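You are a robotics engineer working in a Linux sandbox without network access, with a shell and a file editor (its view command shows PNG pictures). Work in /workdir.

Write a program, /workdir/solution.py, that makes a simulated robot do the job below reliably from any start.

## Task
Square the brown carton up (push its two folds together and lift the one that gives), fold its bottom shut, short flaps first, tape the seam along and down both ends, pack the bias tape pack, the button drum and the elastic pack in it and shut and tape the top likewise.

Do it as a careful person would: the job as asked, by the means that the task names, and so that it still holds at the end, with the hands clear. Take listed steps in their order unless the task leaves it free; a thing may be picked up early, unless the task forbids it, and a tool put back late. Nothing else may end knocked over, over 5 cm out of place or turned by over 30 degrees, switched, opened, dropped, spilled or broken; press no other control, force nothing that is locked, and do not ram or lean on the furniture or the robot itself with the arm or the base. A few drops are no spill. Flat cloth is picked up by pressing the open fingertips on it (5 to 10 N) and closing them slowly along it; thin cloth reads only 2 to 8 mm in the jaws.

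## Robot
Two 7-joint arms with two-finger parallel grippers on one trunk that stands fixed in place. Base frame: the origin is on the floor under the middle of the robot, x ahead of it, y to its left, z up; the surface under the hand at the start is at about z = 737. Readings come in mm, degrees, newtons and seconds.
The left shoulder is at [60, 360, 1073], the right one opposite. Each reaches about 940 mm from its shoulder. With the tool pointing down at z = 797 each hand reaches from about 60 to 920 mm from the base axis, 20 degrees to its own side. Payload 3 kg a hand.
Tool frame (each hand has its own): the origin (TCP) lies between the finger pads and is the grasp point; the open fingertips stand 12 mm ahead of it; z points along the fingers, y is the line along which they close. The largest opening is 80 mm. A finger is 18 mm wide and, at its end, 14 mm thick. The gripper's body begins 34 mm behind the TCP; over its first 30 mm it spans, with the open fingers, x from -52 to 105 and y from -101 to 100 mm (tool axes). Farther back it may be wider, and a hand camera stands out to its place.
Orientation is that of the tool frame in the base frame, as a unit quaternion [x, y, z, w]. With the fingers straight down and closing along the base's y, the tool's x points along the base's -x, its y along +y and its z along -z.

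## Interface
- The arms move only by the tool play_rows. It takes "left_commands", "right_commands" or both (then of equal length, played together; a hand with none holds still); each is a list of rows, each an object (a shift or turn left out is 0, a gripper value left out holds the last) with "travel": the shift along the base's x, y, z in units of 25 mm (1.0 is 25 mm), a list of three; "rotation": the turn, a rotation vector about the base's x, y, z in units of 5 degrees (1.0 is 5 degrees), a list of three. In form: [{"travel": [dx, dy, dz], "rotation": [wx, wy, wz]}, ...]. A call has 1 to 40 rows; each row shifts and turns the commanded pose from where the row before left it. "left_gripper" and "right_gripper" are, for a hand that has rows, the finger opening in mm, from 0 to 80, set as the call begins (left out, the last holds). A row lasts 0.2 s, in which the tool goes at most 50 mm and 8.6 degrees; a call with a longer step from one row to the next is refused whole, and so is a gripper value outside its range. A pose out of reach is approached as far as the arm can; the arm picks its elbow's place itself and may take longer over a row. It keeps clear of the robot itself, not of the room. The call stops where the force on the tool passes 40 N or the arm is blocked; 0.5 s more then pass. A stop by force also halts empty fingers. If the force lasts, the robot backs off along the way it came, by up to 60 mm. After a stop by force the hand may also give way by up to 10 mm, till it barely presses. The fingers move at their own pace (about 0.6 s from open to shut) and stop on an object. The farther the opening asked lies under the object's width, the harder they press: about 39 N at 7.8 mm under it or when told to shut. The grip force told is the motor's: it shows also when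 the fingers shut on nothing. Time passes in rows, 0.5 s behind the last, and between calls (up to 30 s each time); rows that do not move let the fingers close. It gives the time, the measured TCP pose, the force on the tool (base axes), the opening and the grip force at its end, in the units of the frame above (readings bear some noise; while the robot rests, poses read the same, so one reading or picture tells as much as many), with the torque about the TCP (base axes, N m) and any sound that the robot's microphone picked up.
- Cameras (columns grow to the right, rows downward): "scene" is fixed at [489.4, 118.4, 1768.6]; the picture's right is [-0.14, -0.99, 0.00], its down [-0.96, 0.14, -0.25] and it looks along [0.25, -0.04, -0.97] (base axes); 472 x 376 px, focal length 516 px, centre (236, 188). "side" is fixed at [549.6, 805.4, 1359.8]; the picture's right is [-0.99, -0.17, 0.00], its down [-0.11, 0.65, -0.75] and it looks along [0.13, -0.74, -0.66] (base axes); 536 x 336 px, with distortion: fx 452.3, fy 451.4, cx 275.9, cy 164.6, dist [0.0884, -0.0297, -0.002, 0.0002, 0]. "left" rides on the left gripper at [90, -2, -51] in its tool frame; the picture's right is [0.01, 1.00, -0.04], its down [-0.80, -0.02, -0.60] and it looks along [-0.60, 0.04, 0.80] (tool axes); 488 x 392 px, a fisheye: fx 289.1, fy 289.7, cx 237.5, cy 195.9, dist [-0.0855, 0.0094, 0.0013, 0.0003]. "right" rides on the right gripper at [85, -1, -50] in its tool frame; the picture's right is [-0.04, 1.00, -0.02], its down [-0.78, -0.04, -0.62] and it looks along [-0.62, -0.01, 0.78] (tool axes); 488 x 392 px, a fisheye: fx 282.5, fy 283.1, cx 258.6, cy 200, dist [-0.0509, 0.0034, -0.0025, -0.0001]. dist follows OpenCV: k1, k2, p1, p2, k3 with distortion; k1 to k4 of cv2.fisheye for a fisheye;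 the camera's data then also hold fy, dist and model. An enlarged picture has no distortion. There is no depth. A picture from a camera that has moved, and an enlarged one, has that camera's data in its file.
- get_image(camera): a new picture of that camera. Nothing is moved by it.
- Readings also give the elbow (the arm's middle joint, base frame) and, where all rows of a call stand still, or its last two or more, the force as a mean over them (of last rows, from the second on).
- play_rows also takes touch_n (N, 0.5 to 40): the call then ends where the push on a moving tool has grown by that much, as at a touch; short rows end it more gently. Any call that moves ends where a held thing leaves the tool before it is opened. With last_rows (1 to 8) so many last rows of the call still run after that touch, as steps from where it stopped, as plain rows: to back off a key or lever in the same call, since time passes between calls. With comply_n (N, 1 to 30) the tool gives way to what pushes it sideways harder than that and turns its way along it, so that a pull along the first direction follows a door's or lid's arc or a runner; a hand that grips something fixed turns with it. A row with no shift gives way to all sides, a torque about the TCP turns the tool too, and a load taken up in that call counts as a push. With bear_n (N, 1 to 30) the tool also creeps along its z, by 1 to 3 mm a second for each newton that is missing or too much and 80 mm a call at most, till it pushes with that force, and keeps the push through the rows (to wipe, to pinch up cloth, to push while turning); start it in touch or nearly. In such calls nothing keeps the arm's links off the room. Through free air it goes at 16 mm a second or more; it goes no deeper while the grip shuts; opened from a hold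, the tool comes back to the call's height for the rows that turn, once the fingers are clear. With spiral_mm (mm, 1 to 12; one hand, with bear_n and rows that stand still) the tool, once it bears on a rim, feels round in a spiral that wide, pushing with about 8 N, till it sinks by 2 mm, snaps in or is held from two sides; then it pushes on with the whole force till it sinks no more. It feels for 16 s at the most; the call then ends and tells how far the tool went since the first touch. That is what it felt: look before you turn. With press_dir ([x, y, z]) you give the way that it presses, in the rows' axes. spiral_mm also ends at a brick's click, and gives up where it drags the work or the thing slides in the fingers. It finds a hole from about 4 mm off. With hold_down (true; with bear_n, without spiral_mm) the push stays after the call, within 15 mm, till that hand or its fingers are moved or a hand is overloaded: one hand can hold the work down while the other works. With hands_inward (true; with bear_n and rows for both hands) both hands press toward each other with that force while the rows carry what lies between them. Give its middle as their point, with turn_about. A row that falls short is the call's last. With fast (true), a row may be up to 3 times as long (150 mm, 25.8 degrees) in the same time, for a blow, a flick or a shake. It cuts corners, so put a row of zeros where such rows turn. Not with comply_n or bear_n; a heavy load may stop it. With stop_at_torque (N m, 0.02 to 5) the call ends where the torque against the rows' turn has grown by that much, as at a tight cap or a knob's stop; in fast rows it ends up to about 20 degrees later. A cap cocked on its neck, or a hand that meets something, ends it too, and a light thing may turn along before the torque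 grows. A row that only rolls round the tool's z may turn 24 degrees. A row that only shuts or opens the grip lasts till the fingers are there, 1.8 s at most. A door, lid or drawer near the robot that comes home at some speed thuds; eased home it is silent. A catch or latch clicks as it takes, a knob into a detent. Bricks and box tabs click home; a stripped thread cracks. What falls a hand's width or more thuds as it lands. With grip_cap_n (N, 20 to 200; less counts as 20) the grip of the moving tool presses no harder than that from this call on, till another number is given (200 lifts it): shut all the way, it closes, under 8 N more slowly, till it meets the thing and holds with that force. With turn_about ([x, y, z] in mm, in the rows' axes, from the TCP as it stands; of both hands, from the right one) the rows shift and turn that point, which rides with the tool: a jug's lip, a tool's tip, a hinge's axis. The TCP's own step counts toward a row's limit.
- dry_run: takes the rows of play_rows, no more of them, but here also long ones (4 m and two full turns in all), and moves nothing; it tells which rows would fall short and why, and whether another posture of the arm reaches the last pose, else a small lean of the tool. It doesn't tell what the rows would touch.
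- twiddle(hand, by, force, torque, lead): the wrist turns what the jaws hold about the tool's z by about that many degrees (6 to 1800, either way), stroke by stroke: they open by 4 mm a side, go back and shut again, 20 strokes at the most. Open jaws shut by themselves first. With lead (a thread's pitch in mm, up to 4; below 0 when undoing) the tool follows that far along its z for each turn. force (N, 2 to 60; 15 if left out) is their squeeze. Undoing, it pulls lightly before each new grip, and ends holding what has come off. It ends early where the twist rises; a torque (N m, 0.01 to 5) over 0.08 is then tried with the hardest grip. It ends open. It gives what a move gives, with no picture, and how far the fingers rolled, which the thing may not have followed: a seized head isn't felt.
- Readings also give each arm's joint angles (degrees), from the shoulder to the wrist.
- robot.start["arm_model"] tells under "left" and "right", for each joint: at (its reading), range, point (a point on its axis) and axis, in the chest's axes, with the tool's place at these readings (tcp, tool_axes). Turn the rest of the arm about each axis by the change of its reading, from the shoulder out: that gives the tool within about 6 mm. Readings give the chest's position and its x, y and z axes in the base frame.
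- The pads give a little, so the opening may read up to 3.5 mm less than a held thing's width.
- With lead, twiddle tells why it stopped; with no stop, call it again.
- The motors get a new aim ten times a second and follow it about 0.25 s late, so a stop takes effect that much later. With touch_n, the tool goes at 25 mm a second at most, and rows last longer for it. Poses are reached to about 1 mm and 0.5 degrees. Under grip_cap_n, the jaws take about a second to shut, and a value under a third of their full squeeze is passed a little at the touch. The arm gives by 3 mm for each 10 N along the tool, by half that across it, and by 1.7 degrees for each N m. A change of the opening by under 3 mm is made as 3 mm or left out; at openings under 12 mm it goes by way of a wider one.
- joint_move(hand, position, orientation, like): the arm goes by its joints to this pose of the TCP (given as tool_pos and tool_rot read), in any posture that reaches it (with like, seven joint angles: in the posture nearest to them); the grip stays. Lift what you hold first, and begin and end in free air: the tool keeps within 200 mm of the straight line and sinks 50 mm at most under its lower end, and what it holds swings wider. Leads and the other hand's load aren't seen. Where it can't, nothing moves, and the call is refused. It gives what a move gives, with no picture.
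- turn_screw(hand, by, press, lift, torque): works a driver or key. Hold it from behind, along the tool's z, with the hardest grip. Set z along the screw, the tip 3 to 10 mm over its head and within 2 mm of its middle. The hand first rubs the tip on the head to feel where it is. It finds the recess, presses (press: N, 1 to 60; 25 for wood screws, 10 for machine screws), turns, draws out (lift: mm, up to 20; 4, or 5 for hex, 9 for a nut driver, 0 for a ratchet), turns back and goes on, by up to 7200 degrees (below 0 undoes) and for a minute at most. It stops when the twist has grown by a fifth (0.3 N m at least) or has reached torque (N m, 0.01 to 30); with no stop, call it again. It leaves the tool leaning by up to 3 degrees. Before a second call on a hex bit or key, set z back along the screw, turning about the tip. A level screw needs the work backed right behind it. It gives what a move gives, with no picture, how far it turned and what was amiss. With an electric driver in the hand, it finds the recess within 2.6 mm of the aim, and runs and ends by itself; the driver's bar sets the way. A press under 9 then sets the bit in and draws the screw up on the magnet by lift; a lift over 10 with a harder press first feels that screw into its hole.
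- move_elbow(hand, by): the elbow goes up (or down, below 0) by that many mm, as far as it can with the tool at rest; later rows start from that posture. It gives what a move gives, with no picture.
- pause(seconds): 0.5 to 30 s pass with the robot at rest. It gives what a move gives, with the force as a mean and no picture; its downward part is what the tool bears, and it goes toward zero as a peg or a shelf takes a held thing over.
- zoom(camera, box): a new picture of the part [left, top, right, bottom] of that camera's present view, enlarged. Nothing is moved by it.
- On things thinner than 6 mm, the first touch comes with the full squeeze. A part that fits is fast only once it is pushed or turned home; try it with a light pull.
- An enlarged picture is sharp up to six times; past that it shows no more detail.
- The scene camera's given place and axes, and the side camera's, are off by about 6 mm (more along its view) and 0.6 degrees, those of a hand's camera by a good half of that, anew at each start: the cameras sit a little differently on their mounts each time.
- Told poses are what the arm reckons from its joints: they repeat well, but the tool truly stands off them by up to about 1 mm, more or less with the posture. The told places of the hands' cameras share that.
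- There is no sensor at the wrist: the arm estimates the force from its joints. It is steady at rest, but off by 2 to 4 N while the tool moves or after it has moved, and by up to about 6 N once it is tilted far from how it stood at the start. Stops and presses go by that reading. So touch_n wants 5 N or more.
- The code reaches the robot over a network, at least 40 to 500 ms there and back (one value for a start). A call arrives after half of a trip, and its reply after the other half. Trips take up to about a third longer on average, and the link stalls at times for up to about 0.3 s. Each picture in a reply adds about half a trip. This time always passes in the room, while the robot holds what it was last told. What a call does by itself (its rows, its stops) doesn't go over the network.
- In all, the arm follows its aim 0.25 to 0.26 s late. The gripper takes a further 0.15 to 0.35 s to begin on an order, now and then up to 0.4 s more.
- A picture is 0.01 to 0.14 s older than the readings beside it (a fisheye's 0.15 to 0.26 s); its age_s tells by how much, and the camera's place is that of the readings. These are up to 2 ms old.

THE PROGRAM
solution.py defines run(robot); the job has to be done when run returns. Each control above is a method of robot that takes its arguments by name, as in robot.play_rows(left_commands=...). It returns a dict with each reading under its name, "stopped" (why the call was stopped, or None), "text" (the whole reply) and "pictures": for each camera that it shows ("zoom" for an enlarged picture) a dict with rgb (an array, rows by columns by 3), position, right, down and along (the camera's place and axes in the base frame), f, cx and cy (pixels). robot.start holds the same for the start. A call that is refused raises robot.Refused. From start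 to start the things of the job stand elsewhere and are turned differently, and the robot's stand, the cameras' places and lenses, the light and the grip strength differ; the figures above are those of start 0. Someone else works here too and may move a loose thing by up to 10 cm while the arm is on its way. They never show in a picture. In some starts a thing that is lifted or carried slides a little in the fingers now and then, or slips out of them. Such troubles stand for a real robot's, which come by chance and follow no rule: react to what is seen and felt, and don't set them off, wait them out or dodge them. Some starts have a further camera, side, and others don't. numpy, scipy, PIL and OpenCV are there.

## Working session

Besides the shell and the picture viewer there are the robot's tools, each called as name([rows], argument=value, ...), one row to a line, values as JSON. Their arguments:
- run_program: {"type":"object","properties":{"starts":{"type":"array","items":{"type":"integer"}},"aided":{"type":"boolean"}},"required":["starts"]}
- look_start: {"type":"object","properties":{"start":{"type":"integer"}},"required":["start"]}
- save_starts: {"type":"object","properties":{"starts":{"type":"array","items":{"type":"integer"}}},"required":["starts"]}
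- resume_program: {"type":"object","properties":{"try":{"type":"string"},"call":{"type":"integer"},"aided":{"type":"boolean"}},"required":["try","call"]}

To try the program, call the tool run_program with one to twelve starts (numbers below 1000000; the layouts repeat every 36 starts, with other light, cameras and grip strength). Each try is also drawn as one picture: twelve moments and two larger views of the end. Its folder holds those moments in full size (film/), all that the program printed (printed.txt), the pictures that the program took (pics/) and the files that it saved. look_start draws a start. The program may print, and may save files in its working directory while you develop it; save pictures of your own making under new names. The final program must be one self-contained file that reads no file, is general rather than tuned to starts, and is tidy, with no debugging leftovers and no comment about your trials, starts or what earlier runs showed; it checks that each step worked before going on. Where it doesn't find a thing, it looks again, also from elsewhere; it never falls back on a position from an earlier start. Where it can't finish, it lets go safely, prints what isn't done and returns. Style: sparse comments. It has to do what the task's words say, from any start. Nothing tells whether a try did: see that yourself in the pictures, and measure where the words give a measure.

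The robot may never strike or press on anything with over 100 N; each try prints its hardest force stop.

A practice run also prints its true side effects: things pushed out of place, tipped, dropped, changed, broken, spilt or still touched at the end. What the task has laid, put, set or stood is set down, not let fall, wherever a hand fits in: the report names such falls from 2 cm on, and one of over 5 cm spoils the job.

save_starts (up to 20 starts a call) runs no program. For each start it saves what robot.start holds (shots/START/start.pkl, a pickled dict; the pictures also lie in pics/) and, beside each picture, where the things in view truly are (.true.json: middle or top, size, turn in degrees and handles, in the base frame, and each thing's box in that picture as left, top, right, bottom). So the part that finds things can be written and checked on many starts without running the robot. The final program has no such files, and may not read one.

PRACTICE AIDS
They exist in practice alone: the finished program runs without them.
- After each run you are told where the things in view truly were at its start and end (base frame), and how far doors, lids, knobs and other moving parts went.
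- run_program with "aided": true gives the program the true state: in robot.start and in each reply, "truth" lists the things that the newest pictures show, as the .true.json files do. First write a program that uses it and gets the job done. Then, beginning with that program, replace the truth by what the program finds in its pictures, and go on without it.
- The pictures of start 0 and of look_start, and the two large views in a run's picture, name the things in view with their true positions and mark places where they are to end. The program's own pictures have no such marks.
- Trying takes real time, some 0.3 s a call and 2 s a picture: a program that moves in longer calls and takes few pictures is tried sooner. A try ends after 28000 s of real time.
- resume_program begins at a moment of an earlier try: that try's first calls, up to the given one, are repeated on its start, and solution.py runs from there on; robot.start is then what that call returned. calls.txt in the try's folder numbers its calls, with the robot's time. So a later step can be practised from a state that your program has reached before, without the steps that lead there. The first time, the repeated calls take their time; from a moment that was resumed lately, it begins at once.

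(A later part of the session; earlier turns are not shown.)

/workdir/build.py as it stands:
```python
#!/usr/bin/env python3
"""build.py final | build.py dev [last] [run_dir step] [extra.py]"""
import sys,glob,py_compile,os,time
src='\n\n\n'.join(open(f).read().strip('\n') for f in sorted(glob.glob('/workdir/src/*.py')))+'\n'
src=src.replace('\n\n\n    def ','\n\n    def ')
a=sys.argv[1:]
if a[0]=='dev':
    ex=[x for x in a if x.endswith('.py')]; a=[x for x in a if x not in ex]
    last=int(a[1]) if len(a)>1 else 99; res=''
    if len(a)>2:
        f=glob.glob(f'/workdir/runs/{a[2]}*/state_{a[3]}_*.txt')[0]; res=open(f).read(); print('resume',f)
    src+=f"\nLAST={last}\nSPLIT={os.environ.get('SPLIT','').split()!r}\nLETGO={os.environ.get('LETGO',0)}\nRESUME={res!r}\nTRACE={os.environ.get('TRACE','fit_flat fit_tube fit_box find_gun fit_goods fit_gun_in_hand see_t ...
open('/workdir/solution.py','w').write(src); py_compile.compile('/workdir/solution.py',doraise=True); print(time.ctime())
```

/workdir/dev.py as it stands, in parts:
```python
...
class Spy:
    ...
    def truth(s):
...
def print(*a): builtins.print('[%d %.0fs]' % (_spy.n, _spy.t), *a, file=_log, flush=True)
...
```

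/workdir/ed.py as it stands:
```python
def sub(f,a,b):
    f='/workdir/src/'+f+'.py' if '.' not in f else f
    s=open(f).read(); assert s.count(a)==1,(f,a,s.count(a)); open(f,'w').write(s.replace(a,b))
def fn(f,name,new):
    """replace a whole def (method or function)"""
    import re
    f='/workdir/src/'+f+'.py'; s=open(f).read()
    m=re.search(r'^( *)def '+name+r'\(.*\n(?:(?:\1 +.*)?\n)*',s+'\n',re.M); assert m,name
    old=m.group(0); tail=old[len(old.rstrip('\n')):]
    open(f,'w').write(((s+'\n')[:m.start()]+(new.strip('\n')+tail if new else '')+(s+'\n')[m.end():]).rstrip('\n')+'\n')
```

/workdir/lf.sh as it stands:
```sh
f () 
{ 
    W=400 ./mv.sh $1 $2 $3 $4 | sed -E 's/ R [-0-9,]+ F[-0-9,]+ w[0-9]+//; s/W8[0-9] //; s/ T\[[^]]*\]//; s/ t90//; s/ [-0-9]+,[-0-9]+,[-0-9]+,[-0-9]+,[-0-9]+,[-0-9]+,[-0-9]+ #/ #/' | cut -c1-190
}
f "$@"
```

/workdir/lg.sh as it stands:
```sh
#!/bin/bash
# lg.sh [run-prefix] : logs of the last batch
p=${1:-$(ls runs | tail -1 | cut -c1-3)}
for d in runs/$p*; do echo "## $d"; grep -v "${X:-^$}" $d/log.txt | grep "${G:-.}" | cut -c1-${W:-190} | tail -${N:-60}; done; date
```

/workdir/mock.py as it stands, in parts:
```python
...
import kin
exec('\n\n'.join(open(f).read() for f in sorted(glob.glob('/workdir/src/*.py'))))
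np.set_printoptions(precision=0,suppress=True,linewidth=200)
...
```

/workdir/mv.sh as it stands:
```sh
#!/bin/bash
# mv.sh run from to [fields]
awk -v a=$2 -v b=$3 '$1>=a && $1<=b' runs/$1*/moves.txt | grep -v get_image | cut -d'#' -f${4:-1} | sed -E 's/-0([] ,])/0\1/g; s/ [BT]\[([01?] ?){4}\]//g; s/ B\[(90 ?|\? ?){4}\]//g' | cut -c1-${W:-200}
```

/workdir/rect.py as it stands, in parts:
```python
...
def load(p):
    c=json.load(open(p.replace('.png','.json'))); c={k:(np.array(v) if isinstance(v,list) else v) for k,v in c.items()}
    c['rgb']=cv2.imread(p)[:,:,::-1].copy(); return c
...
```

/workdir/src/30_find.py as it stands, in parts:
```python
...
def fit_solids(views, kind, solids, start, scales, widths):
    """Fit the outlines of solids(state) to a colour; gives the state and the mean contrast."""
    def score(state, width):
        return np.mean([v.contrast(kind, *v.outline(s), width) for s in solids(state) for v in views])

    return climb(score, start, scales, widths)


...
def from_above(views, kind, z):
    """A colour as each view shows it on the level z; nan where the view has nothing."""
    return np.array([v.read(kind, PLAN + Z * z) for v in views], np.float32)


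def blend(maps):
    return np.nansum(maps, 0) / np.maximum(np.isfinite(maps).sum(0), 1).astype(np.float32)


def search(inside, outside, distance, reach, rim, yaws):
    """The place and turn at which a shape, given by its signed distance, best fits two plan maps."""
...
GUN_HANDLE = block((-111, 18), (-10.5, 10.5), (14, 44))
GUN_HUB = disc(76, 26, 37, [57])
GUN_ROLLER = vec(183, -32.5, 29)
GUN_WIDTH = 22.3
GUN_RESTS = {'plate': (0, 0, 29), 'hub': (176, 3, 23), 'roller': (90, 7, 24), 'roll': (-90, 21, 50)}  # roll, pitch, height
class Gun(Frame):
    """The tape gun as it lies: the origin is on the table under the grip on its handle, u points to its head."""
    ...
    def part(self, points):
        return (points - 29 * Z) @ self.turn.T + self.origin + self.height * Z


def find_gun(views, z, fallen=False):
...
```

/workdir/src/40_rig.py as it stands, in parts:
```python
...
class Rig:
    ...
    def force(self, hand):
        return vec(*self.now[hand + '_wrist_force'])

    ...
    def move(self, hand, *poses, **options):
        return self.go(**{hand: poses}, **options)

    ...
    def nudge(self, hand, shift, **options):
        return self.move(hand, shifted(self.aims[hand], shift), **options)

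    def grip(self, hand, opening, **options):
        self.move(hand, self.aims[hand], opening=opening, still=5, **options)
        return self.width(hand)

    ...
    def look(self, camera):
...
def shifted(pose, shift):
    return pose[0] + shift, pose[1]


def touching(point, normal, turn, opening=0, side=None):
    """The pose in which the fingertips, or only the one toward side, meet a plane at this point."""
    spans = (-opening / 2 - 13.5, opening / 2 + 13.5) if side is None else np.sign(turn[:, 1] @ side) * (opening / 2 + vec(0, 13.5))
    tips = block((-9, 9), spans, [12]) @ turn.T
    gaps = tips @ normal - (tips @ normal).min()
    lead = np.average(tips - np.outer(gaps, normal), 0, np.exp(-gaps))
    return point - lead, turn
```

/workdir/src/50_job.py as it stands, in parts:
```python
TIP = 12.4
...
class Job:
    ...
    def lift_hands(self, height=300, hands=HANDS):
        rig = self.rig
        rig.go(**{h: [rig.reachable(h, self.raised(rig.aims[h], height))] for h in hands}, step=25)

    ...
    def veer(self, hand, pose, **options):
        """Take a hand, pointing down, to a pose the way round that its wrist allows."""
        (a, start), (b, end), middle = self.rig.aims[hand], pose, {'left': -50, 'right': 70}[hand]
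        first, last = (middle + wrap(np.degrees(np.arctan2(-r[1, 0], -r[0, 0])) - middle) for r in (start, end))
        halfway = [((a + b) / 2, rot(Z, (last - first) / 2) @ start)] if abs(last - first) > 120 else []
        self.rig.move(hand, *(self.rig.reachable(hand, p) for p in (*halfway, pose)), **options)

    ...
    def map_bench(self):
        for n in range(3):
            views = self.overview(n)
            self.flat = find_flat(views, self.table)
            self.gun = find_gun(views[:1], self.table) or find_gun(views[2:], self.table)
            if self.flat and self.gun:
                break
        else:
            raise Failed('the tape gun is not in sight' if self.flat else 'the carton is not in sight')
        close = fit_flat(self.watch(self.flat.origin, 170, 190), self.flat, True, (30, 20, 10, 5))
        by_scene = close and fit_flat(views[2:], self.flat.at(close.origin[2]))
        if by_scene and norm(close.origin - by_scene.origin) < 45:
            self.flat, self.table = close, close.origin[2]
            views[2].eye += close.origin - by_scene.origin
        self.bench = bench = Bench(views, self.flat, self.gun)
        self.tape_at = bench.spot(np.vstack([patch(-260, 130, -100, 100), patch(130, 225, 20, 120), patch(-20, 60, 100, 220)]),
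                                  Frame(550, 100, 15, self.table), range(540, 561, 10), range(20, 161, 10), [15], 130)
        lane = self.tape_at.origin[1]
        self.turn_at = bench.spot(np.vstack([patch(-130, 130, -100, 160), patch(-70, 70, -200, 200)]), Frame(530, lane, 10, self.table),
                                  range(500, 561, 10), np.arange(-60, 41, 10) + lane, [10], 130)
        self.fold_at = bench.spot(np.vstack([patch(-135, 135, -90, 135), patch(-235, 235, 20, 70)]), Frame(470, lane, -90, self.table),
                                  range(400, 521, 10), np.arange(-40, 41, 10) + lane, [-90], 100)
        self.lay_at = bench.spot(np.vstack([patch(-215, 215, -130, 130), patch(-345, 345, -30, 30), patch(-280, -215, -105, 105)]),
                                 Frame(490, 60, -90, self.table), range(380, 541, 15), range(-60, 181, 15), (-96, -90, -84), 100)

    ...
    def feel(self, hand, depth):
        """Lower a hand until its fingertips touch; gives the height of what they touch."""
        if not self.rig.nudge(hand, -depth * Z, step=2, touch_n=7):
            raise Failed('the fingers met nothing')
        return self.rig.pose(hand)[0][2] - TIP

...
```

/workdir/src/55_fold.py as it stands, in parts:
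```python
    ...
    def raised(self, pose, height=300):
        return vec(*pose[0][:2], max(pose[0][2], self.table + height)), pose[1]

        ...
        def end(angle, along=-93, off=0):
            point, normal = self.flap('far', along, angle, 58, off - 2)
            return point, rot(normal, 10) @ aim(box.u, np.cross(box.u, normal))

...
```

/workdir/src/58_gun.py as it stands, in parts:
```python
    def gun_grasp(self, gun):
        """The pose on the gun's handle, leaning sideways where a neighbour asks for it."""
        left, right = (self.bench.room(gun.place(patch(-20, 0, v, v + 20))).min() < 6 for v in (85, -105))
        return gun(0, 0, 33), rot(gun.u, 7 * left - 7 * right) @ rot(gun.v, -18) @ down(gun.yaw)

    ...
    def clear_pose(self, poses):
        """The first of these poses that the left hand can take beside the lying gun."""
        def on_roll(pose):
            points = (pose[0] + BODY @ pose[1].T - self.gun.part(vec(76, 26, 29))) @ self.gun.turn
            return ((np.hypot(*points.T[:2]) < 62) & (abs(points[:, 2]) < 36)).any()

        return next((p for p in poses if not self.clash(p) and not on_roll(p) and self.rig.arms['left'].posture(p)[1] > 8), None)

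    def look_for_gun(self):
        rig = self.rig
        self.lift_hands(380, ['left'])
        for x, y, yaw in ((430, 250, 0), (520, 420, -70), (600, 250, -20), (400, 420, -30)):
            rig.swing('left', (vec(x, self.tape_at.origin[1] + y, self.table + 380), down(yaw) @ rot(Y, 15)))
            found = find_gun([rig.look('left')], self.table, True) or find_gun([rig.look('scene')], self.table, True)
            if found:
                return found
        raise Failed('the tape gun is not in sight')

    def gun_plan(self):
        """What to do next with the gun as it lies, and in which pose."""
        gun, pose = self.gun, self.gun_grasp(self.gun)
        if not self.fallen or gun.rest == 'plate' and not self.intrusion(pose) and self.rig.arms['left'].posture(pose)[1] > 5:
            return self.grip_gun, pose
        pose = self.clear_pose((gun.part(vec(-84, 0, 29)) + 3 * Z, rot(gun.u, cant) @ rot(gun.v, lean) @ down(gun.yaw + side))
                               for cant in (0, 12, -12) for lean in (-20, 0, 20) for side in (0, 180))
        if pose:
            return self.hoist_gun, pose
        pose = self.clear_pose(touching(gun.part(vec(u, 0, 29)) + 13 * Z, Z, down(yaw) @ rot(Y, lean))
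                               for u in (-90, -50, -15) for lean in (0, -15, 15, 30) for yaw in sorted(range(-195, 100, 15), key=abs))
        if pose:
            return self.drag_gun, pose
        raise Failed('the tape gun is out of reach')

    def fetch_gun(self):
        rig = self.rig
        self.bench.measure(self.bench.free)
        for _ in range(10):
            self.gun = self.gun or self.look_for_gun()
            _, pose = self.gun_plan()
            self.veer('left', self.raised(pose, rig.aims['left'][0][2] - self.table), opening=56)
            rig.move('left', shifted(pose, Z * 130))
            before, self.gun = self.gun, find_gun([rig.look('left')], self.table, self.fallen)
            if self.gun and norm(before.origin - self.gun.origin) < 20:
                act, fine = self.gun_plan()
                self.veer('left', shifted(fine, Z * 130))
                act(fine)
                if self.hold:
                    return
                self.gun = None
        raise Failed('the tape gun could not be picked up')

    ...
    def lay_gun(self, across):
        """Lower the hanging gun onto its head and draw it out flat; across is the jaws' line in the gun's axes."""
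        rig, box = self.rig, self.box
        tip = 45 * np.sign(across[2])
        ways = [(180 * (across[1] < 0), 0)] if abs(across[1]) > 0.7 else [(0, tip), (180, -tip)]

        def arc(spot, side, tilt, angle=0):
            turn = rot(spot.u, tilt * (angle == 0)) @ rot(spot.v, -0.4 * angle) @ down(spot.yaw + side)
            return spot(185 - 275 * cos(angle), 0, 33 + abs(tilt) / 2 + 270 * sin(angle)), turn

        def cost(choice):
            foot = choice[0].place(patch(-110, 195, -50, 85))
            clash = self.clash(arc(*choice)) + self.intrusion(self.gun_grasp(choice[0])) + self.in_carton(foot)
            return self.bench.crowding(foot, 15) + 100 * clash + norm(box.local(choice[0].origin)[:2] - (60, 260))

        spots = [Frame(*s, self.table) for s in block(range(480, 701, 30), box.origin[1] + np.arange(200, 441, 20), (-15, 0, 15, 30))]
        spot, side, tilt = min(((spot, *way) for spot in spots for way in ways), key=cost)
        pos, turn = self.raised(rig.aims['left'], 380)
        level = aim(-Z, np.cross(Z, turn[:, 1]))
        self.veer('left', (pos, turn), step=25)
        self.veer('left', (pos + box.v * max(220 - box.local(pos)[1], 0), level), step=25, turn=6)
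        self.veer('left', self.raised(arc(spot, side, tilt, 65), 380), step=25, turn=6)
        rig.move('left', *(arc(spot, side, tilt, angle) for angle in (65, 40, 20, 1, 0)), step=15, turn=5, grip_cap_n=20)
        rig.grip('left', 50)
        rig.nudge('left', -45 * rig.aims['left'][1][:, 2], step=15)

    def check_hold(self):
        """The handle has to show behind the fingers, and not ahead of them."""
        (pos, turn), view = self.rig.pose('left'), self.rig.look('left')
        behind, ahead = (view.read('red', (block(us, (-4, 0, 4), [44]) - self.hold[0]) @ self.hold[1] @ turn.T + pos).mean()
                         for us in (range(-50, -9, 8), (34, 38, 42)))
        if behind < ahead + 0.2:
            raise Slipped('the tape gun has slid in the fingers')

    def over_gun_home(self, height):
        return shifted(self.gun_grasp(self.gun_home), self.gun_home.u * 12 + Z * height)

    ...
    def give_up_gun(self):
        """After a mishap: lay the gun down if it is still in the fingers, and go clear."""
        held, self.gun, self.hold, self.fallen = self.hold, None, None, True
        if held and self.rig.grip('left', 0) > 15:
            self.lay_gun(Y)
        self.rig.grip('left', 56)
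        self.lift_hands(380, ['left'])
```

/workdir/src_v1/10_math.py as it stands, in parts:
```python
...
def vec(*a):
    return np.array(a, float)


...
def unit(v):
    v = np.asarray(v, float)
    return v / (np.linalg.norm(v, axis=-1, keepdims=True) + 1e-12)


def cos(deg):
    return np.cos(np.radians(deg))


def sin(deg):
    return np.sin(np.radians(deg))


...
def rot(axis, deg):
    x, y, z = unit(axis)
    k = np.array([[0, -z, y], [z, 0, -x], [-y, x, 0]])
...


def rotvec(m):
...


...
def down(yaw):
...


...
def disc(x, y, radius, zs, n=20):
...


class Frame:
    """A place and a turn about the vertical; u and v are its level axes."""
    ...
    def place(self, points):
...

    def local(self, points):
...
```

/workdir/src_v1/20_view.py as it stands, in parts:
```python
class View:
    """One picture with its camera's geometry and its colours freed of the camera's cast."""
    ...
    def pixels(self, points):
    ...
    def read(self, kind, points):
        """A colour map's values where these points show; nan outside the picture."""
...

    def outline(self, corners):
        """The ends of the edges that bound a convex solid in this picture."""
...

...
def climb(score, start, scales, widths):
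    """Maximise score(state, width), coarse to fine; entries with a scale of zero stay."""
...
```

```bash
cd /workdir; python3 - <<'E'
import pickle,numpy as np
from PIL import Image
rows=[]
for s in (41,44,47,53):
    d=pickle.load(open(f'runs/083_start{s}/gun.pkl','rb'))
    print(s,[int(x[0]) for x in d])
    ims=[np.asarray(Image.fromarray(np.asarray(x[5][0]['rgb'],np.uint8)).resize((300,240))) for x in (d[-8],d[-7],d[-6],d[-4])]
    rows.append(np.hstack(ims))
Image.fromarray(np.vstack(rows)).save('m.png')
E
./mv.sh 083_start44 121 128 1,3 | cut -c1-220
```

```text
41 [0, 0, 0, 0, 0, 0, 0, 0, 0, 0, 0, 0, 0, 0, 0, 0, 0, 0, 0, 0, 0, 0, 0, 0]
44 [0, 0, 0, 0, 0, 0, 0, 0, 0, 0, 0, 0, 0, 0, 0, 0, 0, 0, 0, 0, 0, 0, 0, 0]
47 [1, 1, 1, 1, 1, 1, 1, 1, 1, 1, 1, 1, 1, 1, 0, 0, 0, 0, 0, 0, 0, 0, 0, 0, 0, 0, 0, 0, 0, 0, 0, 0, 0, 0, 0, 0, 0, 0]
53 [0, 0, 0, 0, 0, 0, 0, 0, 0, 0, 0, 0, 0, 0, 0, 0, 0, 0, 0, 0, 0, 0, 0, 0]
123  L 534,383,1026 F0,-2,-2 w27 R 587,169,929 F-5,-4,14 w80 W87 T[0 0 -2 4] box 540,154,862 y15 t90 heard: thud # tape 617,-94,761 y-157 t0 | button 554,-29,762 y-136 t0 | elastic 652,2,760 y13 t0 
124 give_up_gun L 534,383,1026 F0,-2,-3 w0 R 587,169,929 F-5,-4,14 w80 W87 T[0 0 -2 4] box 540,154,862 y15 t90  # tape 617,-94,761 y-157 t0 | button 554,-29,762 y-136 t0 | elastic 652,2,760 y13 t0 
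125 give_up_gun L 534,383,1026 F0,-2,-2 w56 R 587,169,929 F-5,-4,14 w80 W87 T[0 0 -2 4] box 540,154,862 y15 t90  # tape 617,-94,761 y-157 t0 | button 554,-29,762 y-136 t0 | elastic 652,2,760 y13 t0 
126 lift_hands L 534,383,1117 F0,-3,-4 w56 R 587,168,929 F-5,-4,13 w80 W87 T[0 0 -2 4] box 540,154,862 y15 t90  # tape 617,-94,761 y-157 t0 | button 554,-29,762 y-136 t0 | elastic 652,2,760 y13 t0 
127 lift_hands L 533,383,1117 F0,-3,-4 w56 R 587,168,929 F-5,-4,14 w80 W87 T[0 0 -2 4] box 540,154,862 y15 t90  # tape 617,-94,761 y-157 t0 | button 554,-29,762 y-136 t0 | elastic 652,2,760 y13 t0 
128 look_for_gun L 429,400,1115 F3,-1,-1 w56 R 587,168,929 F-5,-4,13 w80 W87 T[0 0 -2 4] box 540,154,862 y15 t90  # tape 617,-94,761 y-157 t0 | button 554,-29,762 y-136 t0 | elastic 652,2,760 y13 t0 
```

View /workdir/m.png

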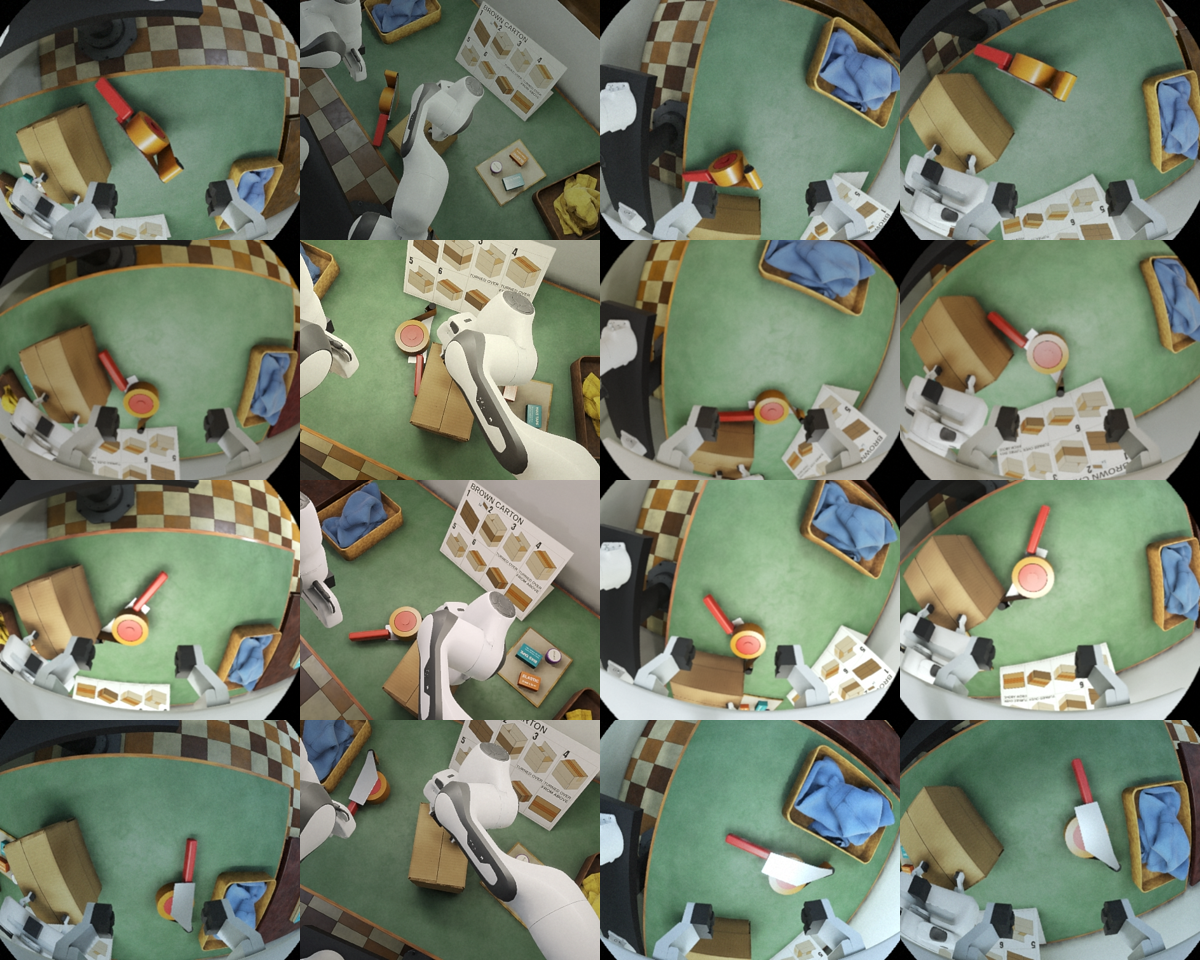

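```bash
cd /workdir; bash lf.sh 083_start47 122 128 1,2 | sed -E 's/ box [-0-9,]+ y[0-9]+//'; bash lf.sh 083_start47 138 141 1 | sed -E 's/ box [-0-9,]+ y[0-9]+//'; W=400 ./mv.sh 083_start47 208 217 1,3 | sed -E 's/ R [-0-9,]+ F.*#//; s/\|.*//'
```

```text
123 veer L 404,215,916 F-1,2,1 w56  # 20,-14,3,160,1,33,-38 25,48,16,68,16,78,-118 
124 drag_gun L 404,216,812 F0,2,0 w0  # 19,7,3,160,-3,12,-35 25,48,16,68,16,78,-118 
125 feel L 404,215,791 F-1,1,2 w0 B[90 90 86 86] stopped in row 13 (left hand): touch # 20,12,2,159,-5,9,-34 25,48,16,68,16,78,-118 
126 feel L 404,215,791 F-1,1,2 w0  # 20,12,2,159,-5,9,-34 25,49,16,67,16,78,-118 
127 drag_gun L 404,216,791 F-2,0,5 w0  # 20,12,2,159,-5,8,-34 25,49,16,67,16,78,-118 
128 drag_gun L 385,289,789 F0,2,1 w0  # 10,9,1,166,-5,4,-44 25,48,16,68,16,78,-118 
138 drag_gun L 402,234,813 F-1,2,2 w0  
139 feel L 402,234,790 F-1,1,1 w0 B[90 90 86 86] stopped in row 14 (left hand): touch 
140 feel L 402,234,791 F-1,1,2 w0  
141 drag_gun L 402,233,790 F-1,1,6 w0  
208 reach_handle L 407,260,813 F-1,2,1 w56 tape 535,256,794 y-2 t90 
209 reach_handle L 408,260,768 F0,2,0 w56 tape 535,256,794 y-2 t90 
210 hoist_gun L 408,260,768 F0,1,-2 w38 tape 535,256,794 y-2 t90 
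211 hoist_gun L 518,258,1057 F0,7,-5 w36 tape 572,247,931 y-8 t95 
212 veer L 518,257,1124 F-2,5,-4 w36 tape 569,247,997 y-8 t95 
213 veer L 502,315,1125 F-1,1,-2 w34 tape 477,316,988 y-174 t90 
214 veer L 607,342,1124 F-2,2,-2 w34 tape 639,333,989 y-15 t90 
215 lay_gun L 454,383,801 F-1,2,1 w34 tape 585,345,801 y-23 t45 
216 lay_gun L 454,384,800 F-2,2,3 w50 tape 578,322,774 y-36 t0 
217 lay_gun L 445,353,831 F0,2,1 w50 tape 578,322,774 y-36 t0 
```

```bash
cd /workdir; grep -l drag_gun runs/*/moves.txt | tail -8; for f in $(grep -l drag_gun runs/07*/moves.txt runs/080*/moves.txt | tail -3); do grep "drag_gun" $f | tail -3 | cut -d'#' -f1,3 | sed -E 's/ R [-0-9,]+ F.*#//; s/\|.*//'; done
```

```text
runs/083_start47/moves.txt
```

```bash
cd /workdir; cat > exp/mu.py <<'E'

def extra(job):
    rig = job.rig
    for opening, press in ((40, 3), (40, 7), (0, 6)):
        job.veer('left', shifted(job.gun_grasp(job.gun), Z * 150), opening=56)
        g = job.gun = find_gun([rig.look('left')], job.table)
        pose = g(70, 22, 57 + TIP), down(g.yaw - 90)
        job.veer('left', shifted(pose, Z * 100), opening=opening)
        rig.move('left', shifted(pose, Z * 20), still=2); job.feel('left', 40)
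        rig.nudge('left', -Z * press, still=3); print('F', rig.force('left'), g.state)
        for k in range(2):
            rig.nudge('left', -X * 20 - Y * 10, step=6); print('F', rig.force('left'))
        rig.nudge('left', Z * 100)
    job.veer('left', shifted(job.gun_grasp(job.gun), Z * 150), opening=56); print(find_gun([rig.look('left')], job.table).state)
E
TRACE=none ./build.py dev 1 exp/mu.py
```

```text
Mon Jan  4 17:11:17 2027
```

run_program(starts=[47,53])

```text
start 47: the program ran to its end; ended at 84 s after 47 calls; force stops 0; side effects: tape gun was pushed out of place; picture: runs/084_start47/film.png
truly, at the start (base frame, mm): brown carton middle [683.0, 298.0, 747.0], turned -94.0 degrees; bias tape pack middle [836.0, -50.0, 772.0], turned 100.0 degrees; brown carton inside top [638.0, 301.0, 823.0], turned -94.0 degrees; button drum middle [892.0, -105.0, 773.0], turned 38.0 degrees; elastic pack middle [774.0, -104.0, 771.0], turned -64.0 degrees; brown carton left bottom flap middle [601.0, 339.0, 753.0], turned to 0.0 degrees (shut 90.0, open 0.0); brown carton front bottom flap middle [594.0, 304.0, 747.0], turned to 0.0 degrees (shut 90.0, open 0.0); small yellow t-shirt middle [725.0, -335.0, 798.0], its own corners (two of the hem, then the upper outer ends) [[731.0, -414.0, 767.0], [721.0, -342.0, 767.0], [823.0, -285.0, 767.0], [649.0, -390.0, 767.0]], the middle of its top edge [748.0, -251.0, 771.0], 21% lying open
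truly, at the end (base frame, mm): brown carton middle [683.0, 298.0, 747.0], turned -94.0 degrees; bias tape pack middle [836.0, -50.0, 772.0], turned 100.0 degrees; brown carton inside top [638.0, 301.0, 823.0], turned -94.0 degrees; button drum middle [892.0, -105.0, 773.0], turned 38.0 degrees; elastic pack middle [774.0, -104.0, 771.0], turned -64.0 degrees; red tape gun middle [595.0, 504.0, 774.0], turned 2.0 degrees; brown carton right wall middle [669.0, 113.0, 749.0], turned to 2.0 degrees (shut 90.0, open 0.0); brown carton back wall middle [672.0, 148.0, 756.0], turned to 178.0 degrees (shut 90.0, open 0.0); brown carton right top flap middle [754.0, 107.0, 749.0], turned to -0.0 degrees (shut 90.0, open 0.0); brown carton back top flap middle [761.0, 142.0, 756.0], turned to 0.0 degrees (shut 90.0, open 0.0); brown carton right bottom flap middle [585.0, 119.0, 749.0], turned to -0.0 degrees (shut 90.0, open 0.0); brown carton back bottom flap middle [583.0, 155.0, 756.0], turned to 0.0 degrees (shut 90.0, open 0.0); brown carton left bottom flap middle [601.0, 339.0, 753.0], turned to 0.0 degrees (shut 90.0, open 0.0); brown carton left wall middle [685.0, 333.0, 753.0], turned to 2.0 degrees (shut 90.0, open 0.0); order board middle [832.0, -79.0, 751.0], turned 95.0 degrees; brown carton front bottom flap middle [594.0, 304.0, 747.0], turned to 0.0 degrees (shut 90.0, open 0.0)
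truly, parts that move: brown carton left bottom flap turns from 90 (shut) to 0 (open) degrees: 0 at the start, 0 to 0 on the way, 0 at the end; brown carton front bottom flap turns from 90 (shut) to 0 (open) degrees: 0 at the start, 0 to 0 on the way, 0 at the end; brown carton left wall turns from 90 (shut) to 0 (open) degrees: 2 at the start, 2 to 2 on the way, 2 at the end; brown carton back wall turns from 90 (shut) to 0 (open) degrees: 178 at the start, 178 to 178 on the way, 178 at the end; brown carton left top flap turns from 90 (shut) to 0 (open) degrees: 0 at the start, 0 to 0 on the way, 0 at the end; brown carton right bottom flap turns from 90 (shut) to 0 (open) degrees: -0 at the start, -0 to -0 on the way, -0 at the end; brown carton back top flap turns from 90 (shut) to 0 (open) degrees: 0 at the start, 0 to 0 on the way, 0 at the end; brown carton back bottom flap turns from 90 (shut) to 0 (open) degrees: 0 at the start, 0 to 0 on the way, 0 at the end

start 53: the program ran to its end; ended at 73 s after 47 calls; force stops 0; side effects: tape gun was pushed out of place; picture: runs/084_start53/film.png
truly, at the start (base frame, mm): bias tape pack middle [488.0, -80.0, 771.0], turned -99.0 degrees; brown carton inside top [616.0, 246.0, 823.0], turned 151.0 degrees; button drum middle [594.0, -51.0, 772.0], turned 168.0 degrees; elastic pack middle [559.0, -133.0, 770.0], turned -100.0 degrees; small yellow t-shirt middle [556.0, -359.0, 796.0], its own corners (two of the hem, then the upper outer ends) [[546.0, -438.0, 766.0], [551.0, -366.0, 766.0], [662.0, -329.0, 766.0], [470.0, -400.0, 766.0]], the middle of its top edge [593.0, -281.0, 770.0], 21% lying open; order board middle [536.0, -91.0, 750.0], turned 168.0 degrees; brown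 carton back bottom flap middle [507.0, 358.0, 756.0], turned to 0.0 degrees (shut 90.0, open 0.0); dark willow basket middle [565.0, -364.0, 782.0], turned -10.0 degrees; brown carton back wall middle [463.0, 281.0, 756.0], turned to 178.0 degrees (shut 90.0, open 0.0); brown carton front bottom flap middle [638.0, 285.0, 747.0], turned to 0.0 degrees (shut 90.0, open 0.0); red tape gun middle [710.0, 502.0, 774.0], turned -3.0 degrees; brown carton left bottom flap middle [666.0, 264.0, 753.0], turned to 0.0 degrees (shut 90.0, open 0.0); brown carton left wall middle [625.0, 190.0, 753.0], turned to 2.0 degrees (shut 90.0, open 0.0); brown carton back top flap middle [420.0, 203.0, 756.0], turned to 0.0 degrees (shut 90.0, open 0.0); brown carton right top flap middle [391.0, 224.0, 749.0], turned to -0.0 degrees (shut 90.0, open 0.0); brown carton left top flap middle [583.0, 116.0, 753.0], turned to 0.0 degrees (shut 90.0, open 0.0)
truly, at the end (base frame, mm): bias tape pack middle [488.0, -80.0, 771.0], turned -99.0 degrees; brown carton inside top [616.0, 247.0, 823.0], turned 152.0 degrees; button drum middle [594.0, -51.0, 772.0], turned 168.0 degrees; elastic pack middle [559.0, -133.0, 770.0], turned -100.0 degrees; red tape gun middle [601.0, 448.0, 774.0], turned -4.0 degrees; brown carton left top flap middle [585.0, 117.0, 753.0], turned to 0.0 degrees (shut 90.0, open 0.0); brown carton front top flap middle [552.0, 130.0, 747.0], turned to 0.0 degrees (shut 90.0, open 0.0); brown carton back bottom flap middle [505.0, 357.0, 756.0], turned to 0.0 degrees (shut 90.0, open 0.0); brown carton left wall middle [625.0, 191.0, 753.0], turned to 2.0 degrees (shut 90.0, open 0.0); brown carton back top flap middle [420.0, 201.0, 756.0], turned to 0.0 degrees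 (shut 90.0, open 0.0); order board middle [536.0, -91.0, 750.0], turned 168.0 degrees; brown carton front bottom flap middle [637.0, 286.0, 747.0], turned to 0.0 degrees (shut 90.0, open 0.0); brown carton left bottom flap middle [666.0, 266.0, 753.0], turned to 0.0 degrees (shut 90.0, open 0.0); brown carton back wall middle [463.0, 279.0, 756.0], turned to 178.0 degrees (shut 90.0, open 0.0); blue shorts middle [755.0, 709.0, 797.0], its own corners (two of the hem, then the upper outer ends) [[799.0, 754.0, 766.0], [688.0, 745.0, 766.0], [673.0, 769.0, 790.0], [806.0, 796.0, 769.0]], the middle of its top edge [671.0, 726.0, 809.0], 19% lying open; wicker basket middle [746.0, 708.0, 782.0], turned -5.0 degrees
truly, parts that move: brown carton back bottom flap turns from 90 (shut) to 0 (open) degrees: 0 at the start, 0 to 0 on the way, 0 at the end; brown carton back wall turns from 90 (shut) to 0 (open) degrees: 178 at the start, 178 to 178 on the way, 178 at the end; brown carton front bottom flap turns from 90 (shut) to 0 (open) degrees: 0 at the start, 0 to 0 on the way, 0 at the end; brown carton left bottom flap turns from 90 (shut) to 0 (open) degrees: 0 at the start, 0 to 0 on the way, 0 at the end; brown carton left wall turns from 90 (shut) to 0 (open) degrees: 2 at the start, 2 to 2 on the way, 2 at the end; brown carton back top flap turns from 90 (shut) to 0 (open) degrees: 0 at the start, 0 to 0 on the way, 0 at the end; brown carton right top flap turns from 90 (shut) to 0 (open) degrees: -0 at the start, -0 to -0 on the way, -0 at the end; brown carton left top flap turns from 90 (shut) to 0 (open) degrees: 0 at the start, 0 to 0 on the way, 0 at the end
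```

```bash
cd /workdir; X='done [0-4]\|heard: thud' W=170 ./lg.sh
```

```text
## runs/084_start47
[21 33s] F [-0.9  1.2  7.1] [666.1 542.1   2.3 744.4]
[22 34s] F [0.8 2.5 5.8]
[23 36s] F [1.2 1.4 6.3]
[31 54s] F [-0.6  0.  12.2] [630.  524.9   1.7 744.4]
[32 55s] F [ 2.2  2.2 12.1]
[33 57s] F [ 3.5  3.3 12.6]
[41 74s] F [-3.2  1.9 11.9] [591.5 505.7   2.  744.4]
[42 76s] F [ 0.7  2.8 10.1]
[43 77s] F [ 3.8  3.  10.7]
[47 83s] [552.9 486.1   1.9 744.4]
[47 83s] END real 92 s
## runs/084_start53
[21 28s] F [0.3 0.7 4.3] [667.1 487.3  -2.8 744.1]
[22 29s] F [1.1 1.5 3.9]
[23 30s] F [3.3 1.1 4.5]
[31 46s] F [-2.2  1.4 10.5] [635.2 472.2  -4.3 744.1]
[32 47s] F [ 4.4  1.2 10.8]
[33 49s] F [ 4.2  2.9 11. ]
[41 64s] F [-3.  -2.4 12.7] [597.5 453.9  -4.  744.1]
[42 66s] F [ 3.   3.7 10.4]
[43 67s] F [ 3.7  2.5 10.2]
[47 72s] [558.7 434.5  -4.  744.1]
[47 72s] END real 86 s
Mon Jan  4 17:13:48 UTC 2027
```

```bash
cd /workdir; cat > /tmp/e.py <<'E'
from ed import *
fn('30_find','find_gun','''
def find_gun(view, z):
    """The tape gun where it lies on its plate."""
    red = blend(from_above([view], 'red', z + 44))
    quality, *state = search(red, 1 - red, lambda u, v: np.minimum(np.maximum(abs(u + 49) - 63, abs(v) - 12),
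                                                                  np.hypot(u - 76, v - 26) - 37), 160, 30, range(-180, 180, 6))
    state, contrast = fit_solids([view], 'red', lambda s: [Frame(*s).place(GUN_HANDLE), Frame(*s).place(GUN_HUB)],
                                 (*state, z), (1, 1, 0.5, 0), (24, 16, 10, 6, 3))
    return Gun(*state) if quality > 0.35 and contrast > 0.3 else None


def find_fallen_gun(view, z):
    """The tape gun on any of its sides: a red bar with the roll's outline at one end."""
    def score(state, width, rest):
        gun = Gun(*state, rest)
        handle, roll, roller = (view.contrast(kind, *view.outline(gun.part(solid)), max(width, least))
                                for kind, solid, least in (('red', GUN_HANDLE, 0), ('table', GUN_ROLL, 8), ('table', GUN_NOSE, 8)))
        hub = gun.part(GUN_HUB)
        shown = unit(view.eye - hub[0]) @ gun.turn[:, 2] > 0.25
        return handle - roll - roller / 2 + (view.contrast('red', *view.outline(hub), width) - 0.2 if shown else 0)

    red = blend(from_above([view], 'red', z + 34))
    quality, x, y, yaw = search(red, (1 - red)**2, lambda u, v: np.maximum(abs(u) - 60, abs(v) - 14), 100, 36, range(0, 180, 6))
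    fits = [(*climb(lambda s, w: score(s, w, rest), (x + 47 * cos(a), y + 47 * sin(a), a, z), (1, 1, 0.5, 0), (20, 10, 5)), rest)
            for a in (yaw, yaw - 180) for rest in GUN_RESTS]
    state, best, rest = max(fits, key=lambda f: f[1])
    find_fallen_gun.log = quality, sorted(((round(f[1], 2), f[2], round(f[0][2])) for f in fits), reverse=True)[:2]
    return Gun(*state, rest) if quality > 0.35 and best > 0.7 else None
''')
sub('30_find',"GUN_ROLLER =","GUN_ROLL = disc(76, 26, 55, (2, 55))\nGUN_NOSE = disc(180, -34, 14, (2, 56), 8)\nGUN_ROLLER =")
sub('50_job',"find_gun(views[:1], self.table) or find_gun(views[2:], self.table)","find_gun(views[0], self.table) or find_gun(views[2], self.table)")
sub('58_gun',"found = find_gun([rig.look('left')], self.table, True) or find_gun([rig.look('scene')], self.table, True)","found = self.see_gun('left') or self.see_gun('scene')")
sub('58_gun',"find_gun([rig.look('left')], self.table, self.fallen)","self.see_gun('left')")
sub('58_gun',"    def look_for_gun(self):",'''    def see_gun(self, camera):
        return (find_fallen_gun if self.fallen else find_gun)(self.rig.look(camera), self.table)

    def look_for_gun(self):''')
sub('58_gun','''        pose = self.clear_pose(touching(gun.part(vec(u, 0, 29)) + 13 * Z, Z, down(yaw) @ rot(Y, lean))
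                               for u in (-90, -50, -15) for lean in (0, -15, 15, 30) for yaw in sorted(range(-195, 100, 15), key=abs))
''','''        roll = gun.part(GUN_ROLL)
        top = vec(*roll.mean(0)[:2], roll[:, 2].max())
        pose = self.clear_pose(touching(top - 14 * unit(self.way_out(top)), Z, down(yaw) @ rot(Y, lean))
                               for lean in (0, -20, -35, -50) for yaw in sorted(range(-195, 100, 15), key=abs))
''')
fn('58_gun','drag_gun','''
    def way_out(self, point):
        u, v, _ = self.box.local(point)
        return self.box.axes @ np.clip((np.clip(u, -100, 160) - u, 235 - v, 0), -130, 130)

    def drag_gun(self, pose):
        """Slide the gun under the fingertips into the open."""
        rig = self.rig
        rig.move('left', shifted(pose, Z * 25), opening=0, step=20, still=2)
        self.feel('left', 45)
        rig.nudge('left', -Z * 6, step=3)
        rig.nudge('left', self.way_out(pose[0]), step=8)
        rig.nudge('left', Z * 90)
''')
sub('58_gun',"""        rig.nudge('left', -45 * rig.aims['left'][1][:, 2], step=15)
""","""        rig.nudge('left', -45 * rig.aims['left'][1][:, 2], step=15)
""")
E
PYTHONPATH=$PYTHONPATH:. python3 /tmp/e.py
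cat > vt/fg.py <<'E'
import sys,pickle,glob,time,numpy as np
exec('\n\n'.join(open(f).read() for f in sorted(glob.glob('/workdir/src/*.py'))))
from PIL import Image
np.set_printoptions(precision=0,suppress=True)
tiles=[]
def one(tag,t,pic,tone,eye,truth=None):
    v=View(pic,tone); v.eye=eye; t0=time.time(); g=find_fallen_gun(v,t)
    q,top=find_fallen_gun.log
    print(len(tiles),tag,g and g.state[:3],'%.2f'%q,*['%.2f %s %d'%x for x in top],truth or '','%.1fs'%(time.time()-t0) if not tiles else '')
    im=np.ascontiguousarray(np.asarray(pic['rgb'],np.uint8)); c=(244,196)
    if g:
        for s in (GUN_HANDLE,GUN_ROLL,GUN_NOSE):
            a,b=v.outline(g.part(s)); cv2.polylines(im,[np.array(v.pixels(a)).T.round().astype(np.int32)],True,(0,255,255))
        P=np.array(v.pixels(g.part(np.vstack([GUN_HANDLE,GUN_ROLL,GUN_NOSE])))); c=(P.min(1)+P.max(1))/2; r=np.ptp(P,axis=1).max()*.65
    else: r=240
    T=np.array(Image.fromarray(im).crop((c[0]-r,c[1]-r,c[0]+r,c[1]+r)).resize((170,170))); cv2.putText(T,str(len(tiles)),(2,14),0,.5,(255,255,255),1); tiles.append(T)
if len(sys.argv)==1:
    for s in (50,62):
        for tag,t,p,R,a,pics,tones,eyes in pickle.load(open(f'runs/082_start{s}/gun.pkl','rb'))[1:2]:
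            for x in zip(pics,tones,eyes): one(tag,t,*x,(p[:2],a))
    for s in (41,44,47,53):
        d=pickle.load(open(f'runs/083_start{s}/gun.pkl','rb'))
        for x in [d[-8],d[-7],d[-6],d[-4],d[-2]]+(d[:2] if s==47 else []): one(s,x[1],x[5][0],x[6][0],x[7][0])
else:
    for f in sorted(glob.glob(f'runs/{sys.argv[1]}*/gun.pkl')):
        d=pickle.load(open(f,'rb'))
        for i in (eval(sys.argv[2]) if len(sys.argv)>2 else range(len(d))): one(f[14:-8]+':%d'%i,*d[i])
while len(tiles)%7: tiles.append(tiles[0]*0)
Image.fromarray(np.vstack([np.hstack(tiles[i:i+7]) for i in range(0,len(tiles),7)])).save('m.png')
E
python3 vt/fg.py
```

```text
0 flipped [522. 407.  -1.] 0.60 1.47 hub -1 0.62 roller -1 (array([519., 408.]), array([ -1.,  -3., 176.])) 1.1s
1 flipped None 0.30 0.43 hub -6 0.42 roller -5 (array([519., 408.]), array([ -1.,  -3., 176.])) 
2 flipped [522. 408.  -1.] 0.87 1.71 hub -1 0.86 roller 0 (array([519., 408.]), array([ -1.,  -3., 176.])) 
3 flipped [522. 408.  -0.] 0.94 1.48 hub 0 0.79 roller -3 (array([519., 407.]), array([  1.,  -4., 177.])) 
4 flipped [526. 411.  -1.] 0.97 1.54 hub -1 0.89 roll -8 (array([519., 407.]), array([  1.,  -4., 177.])) 
5 flipped [522. 408.  -0.] 0.91 1.70 hub 0 0.83 roller -1 (array([519., 407.]), array([  1.,  -4., 177.])) 
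6 41 [447. 269.  43.] 0.83 1.43 roll 43 0.97 roller 45  
7 41 [455. 295.  44.] 0.85 1.35 roll 44 0.82 roller 50  
8 41 None 0.81 0.41 roll -163 0.41 plate 24  
9 41 [449. 268.  45.] 0.94 1.18 roll 45 0.97 roller 46  
10 41 None 0.79 0.59 roll -170 0.54 plate 29  
11 44 [595. 296.  29.] 0.93 2.04 plate 29 0.80 hub -152  
12 44 [598. 301.  28.] 0.55 1.54 plate 28 0.58 hub -152  
13 44 [599. 296.  29.] 0.77 1.64 plate 29 0.84 hub 51  
14 44 [596. 295.  29.] 0.94 1.58 plate 29 0.79 roll 38  
15 44 None 0.56 0.32 hub 35 0.30 hub -154  
16 47 [532. 332. -37.] 0.70 1.70 plate -37 0.70 roll -39  
17 47 [525. 337. -36.] 0.95 1.51 plate -36 0.78 hub 144  
18 47 [533. 334. -35.] 0.94 1.92 plate -35 0.69 hub 143  
19 47 [533. 332. -36.] 0.85 1.66 plate -36 0.77 hub 143  
20 47 [531. 333. -36.] 0.82 1.81 plate -36 0.71 hub 143  
21 47 [490. 232.  11.] 0.84 1.61 roll 11 0.62 roller 7  
22 47 [490. 236.  12.] 0.84 1.14 roll 12 0.79 roller 13  
23 53 [591. 512.  -5.] 0.98 1.58 hub -5 0.83 roller -15  
24 53 None 0.43 0.40 roller 152 0.36 hub 156  
25 53 [588. 513.  -5.] 0.81 1.48 hub -5 0.75 roller -2  
26 53 [588. 514.  -5.] 0.89 1.51 hub -5 0.71 roll -9  
27 53 [590. 514.  -5.] 0.68 1.55 hub -5 0.79 roller -3  
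```

View /workdir/m.png

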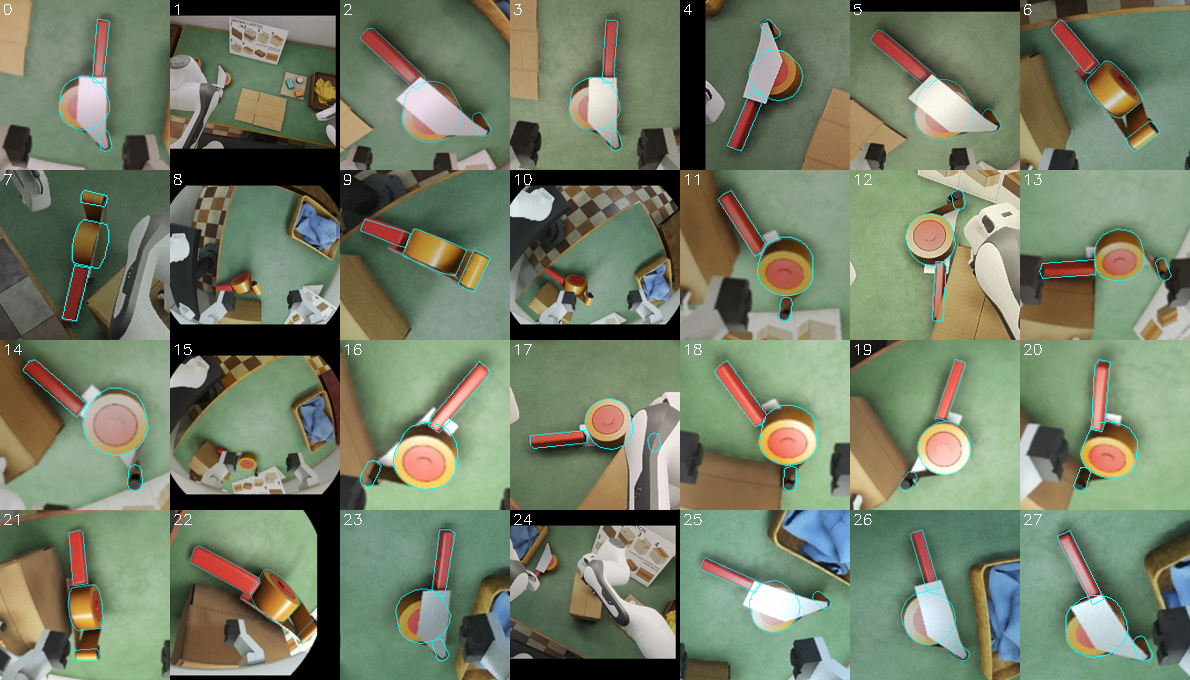

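```bash
cd /workdir; cat > /tmp/e.py <<'E'
from ed import *
sub('30_find',"best > 0.7 else","best > 0.9 else")
sub('58_gun',"""            _, pose = self.gun_plan()
""","""            act, pose = self.gun_plan()
""")
sub('58_gun',"before, self.gun = self.gun, self.see_gun('left')","before, self.gun = self.gun, self.gun if act == self.drag_gun else self.see_gun('left')")
E
PYTHONPATH=$PYTHONPATH:. python3 /tmp/e.py
cat > exp/fglog.py <<'E'

_data = []
_fg = find_fallen_gun
def find_fallen_gun(v, z):
    g = _fg(v, z); q, top = find_fallen_gun.log if hasattr(find_fallen_gun, 'log') else (0, [])
    _data.append((z, v.pic, v.tone, v.eye)); pickle.dump(_data, open('gun.pkl', 'wb'))
    if not g or top and top[0][0] < top[1][0] + 0.25: print('  see', len(_data) - 1, g and g.state[:3], '%.2f' % q, *['%.2f %s %d' % x for x in top])
    return g
def _wrapm(name):
    f = getattr(Job, name)
    def g(self, *a):
        if self.fallen: print('ACT', name, self.box.local(self.gun.origin)[:2].round(), round(self.gun.yaw), self.gun.rest)
        return f(self, *a)
    setattr(Job, name, g)
for _n in ('drag_gun', 'hoist_gun', 'grip_gun'): _wrapm(_n)
E
cat > exp/drop.py <<'E'

def extra(job):
    rig = job.rig; rnd = np.random.default_rng(int(job.table * 1000))
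    rig.move('left', job.raised(shifted(rig.aims['left'], job.box.v * 120), 280))
    job.fetch_gun()
    for k in range(5):
        job.lift_hands(240, ['left']); job.veer('left', job.over_gun_home(200)); rig.move('left', job.over_gun_home(100))
        path = [job.over_gun_home(100)] + [job.roller(*p) for p in ((90, -55, 90, 225), (20, -55, 90, 150), (20, -55, 90, 120), (-40, 45, 90, 125), (-160, 45, 88))]
        s = rnd.choice([rnd.uniform(.4, 1), rnd.uniform(.6, 2), rnd.uniform(1, 4.4)]); i = int(s); f = s - i
        a, b = path[i], path[i + 1]
        end = a[0] + (b[0] - a[0]) * f, Rotation.from_rotvec(np.radians(rotvec(b[1] @ a[1].T) * f)).as_matrix() @ a[1]
        try:
            rig.move('left', *path[1:i + 1], end, step=25, turn=6); job.check_hold(); rig.grip('left', 27); print('DROP at %.2f' % s)
        except Failed as e: print('SLIP', e)
        for attempt in range(2):
            try:
                job.give_up_gun(); job.fetch_gun(); break
            except Failed as e: print('STOPPED', e, [f.name for f in traceback.extract_tb(e.__traceback__)][1:])
        else: return
        print('RECOVERED', _spy.truth()[-25:])
E
TRACE=none ./build.py dev 6 exp/fglog.py exp/drop.py
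```

```text
Mon Jan  4 17:15:07 2027
```

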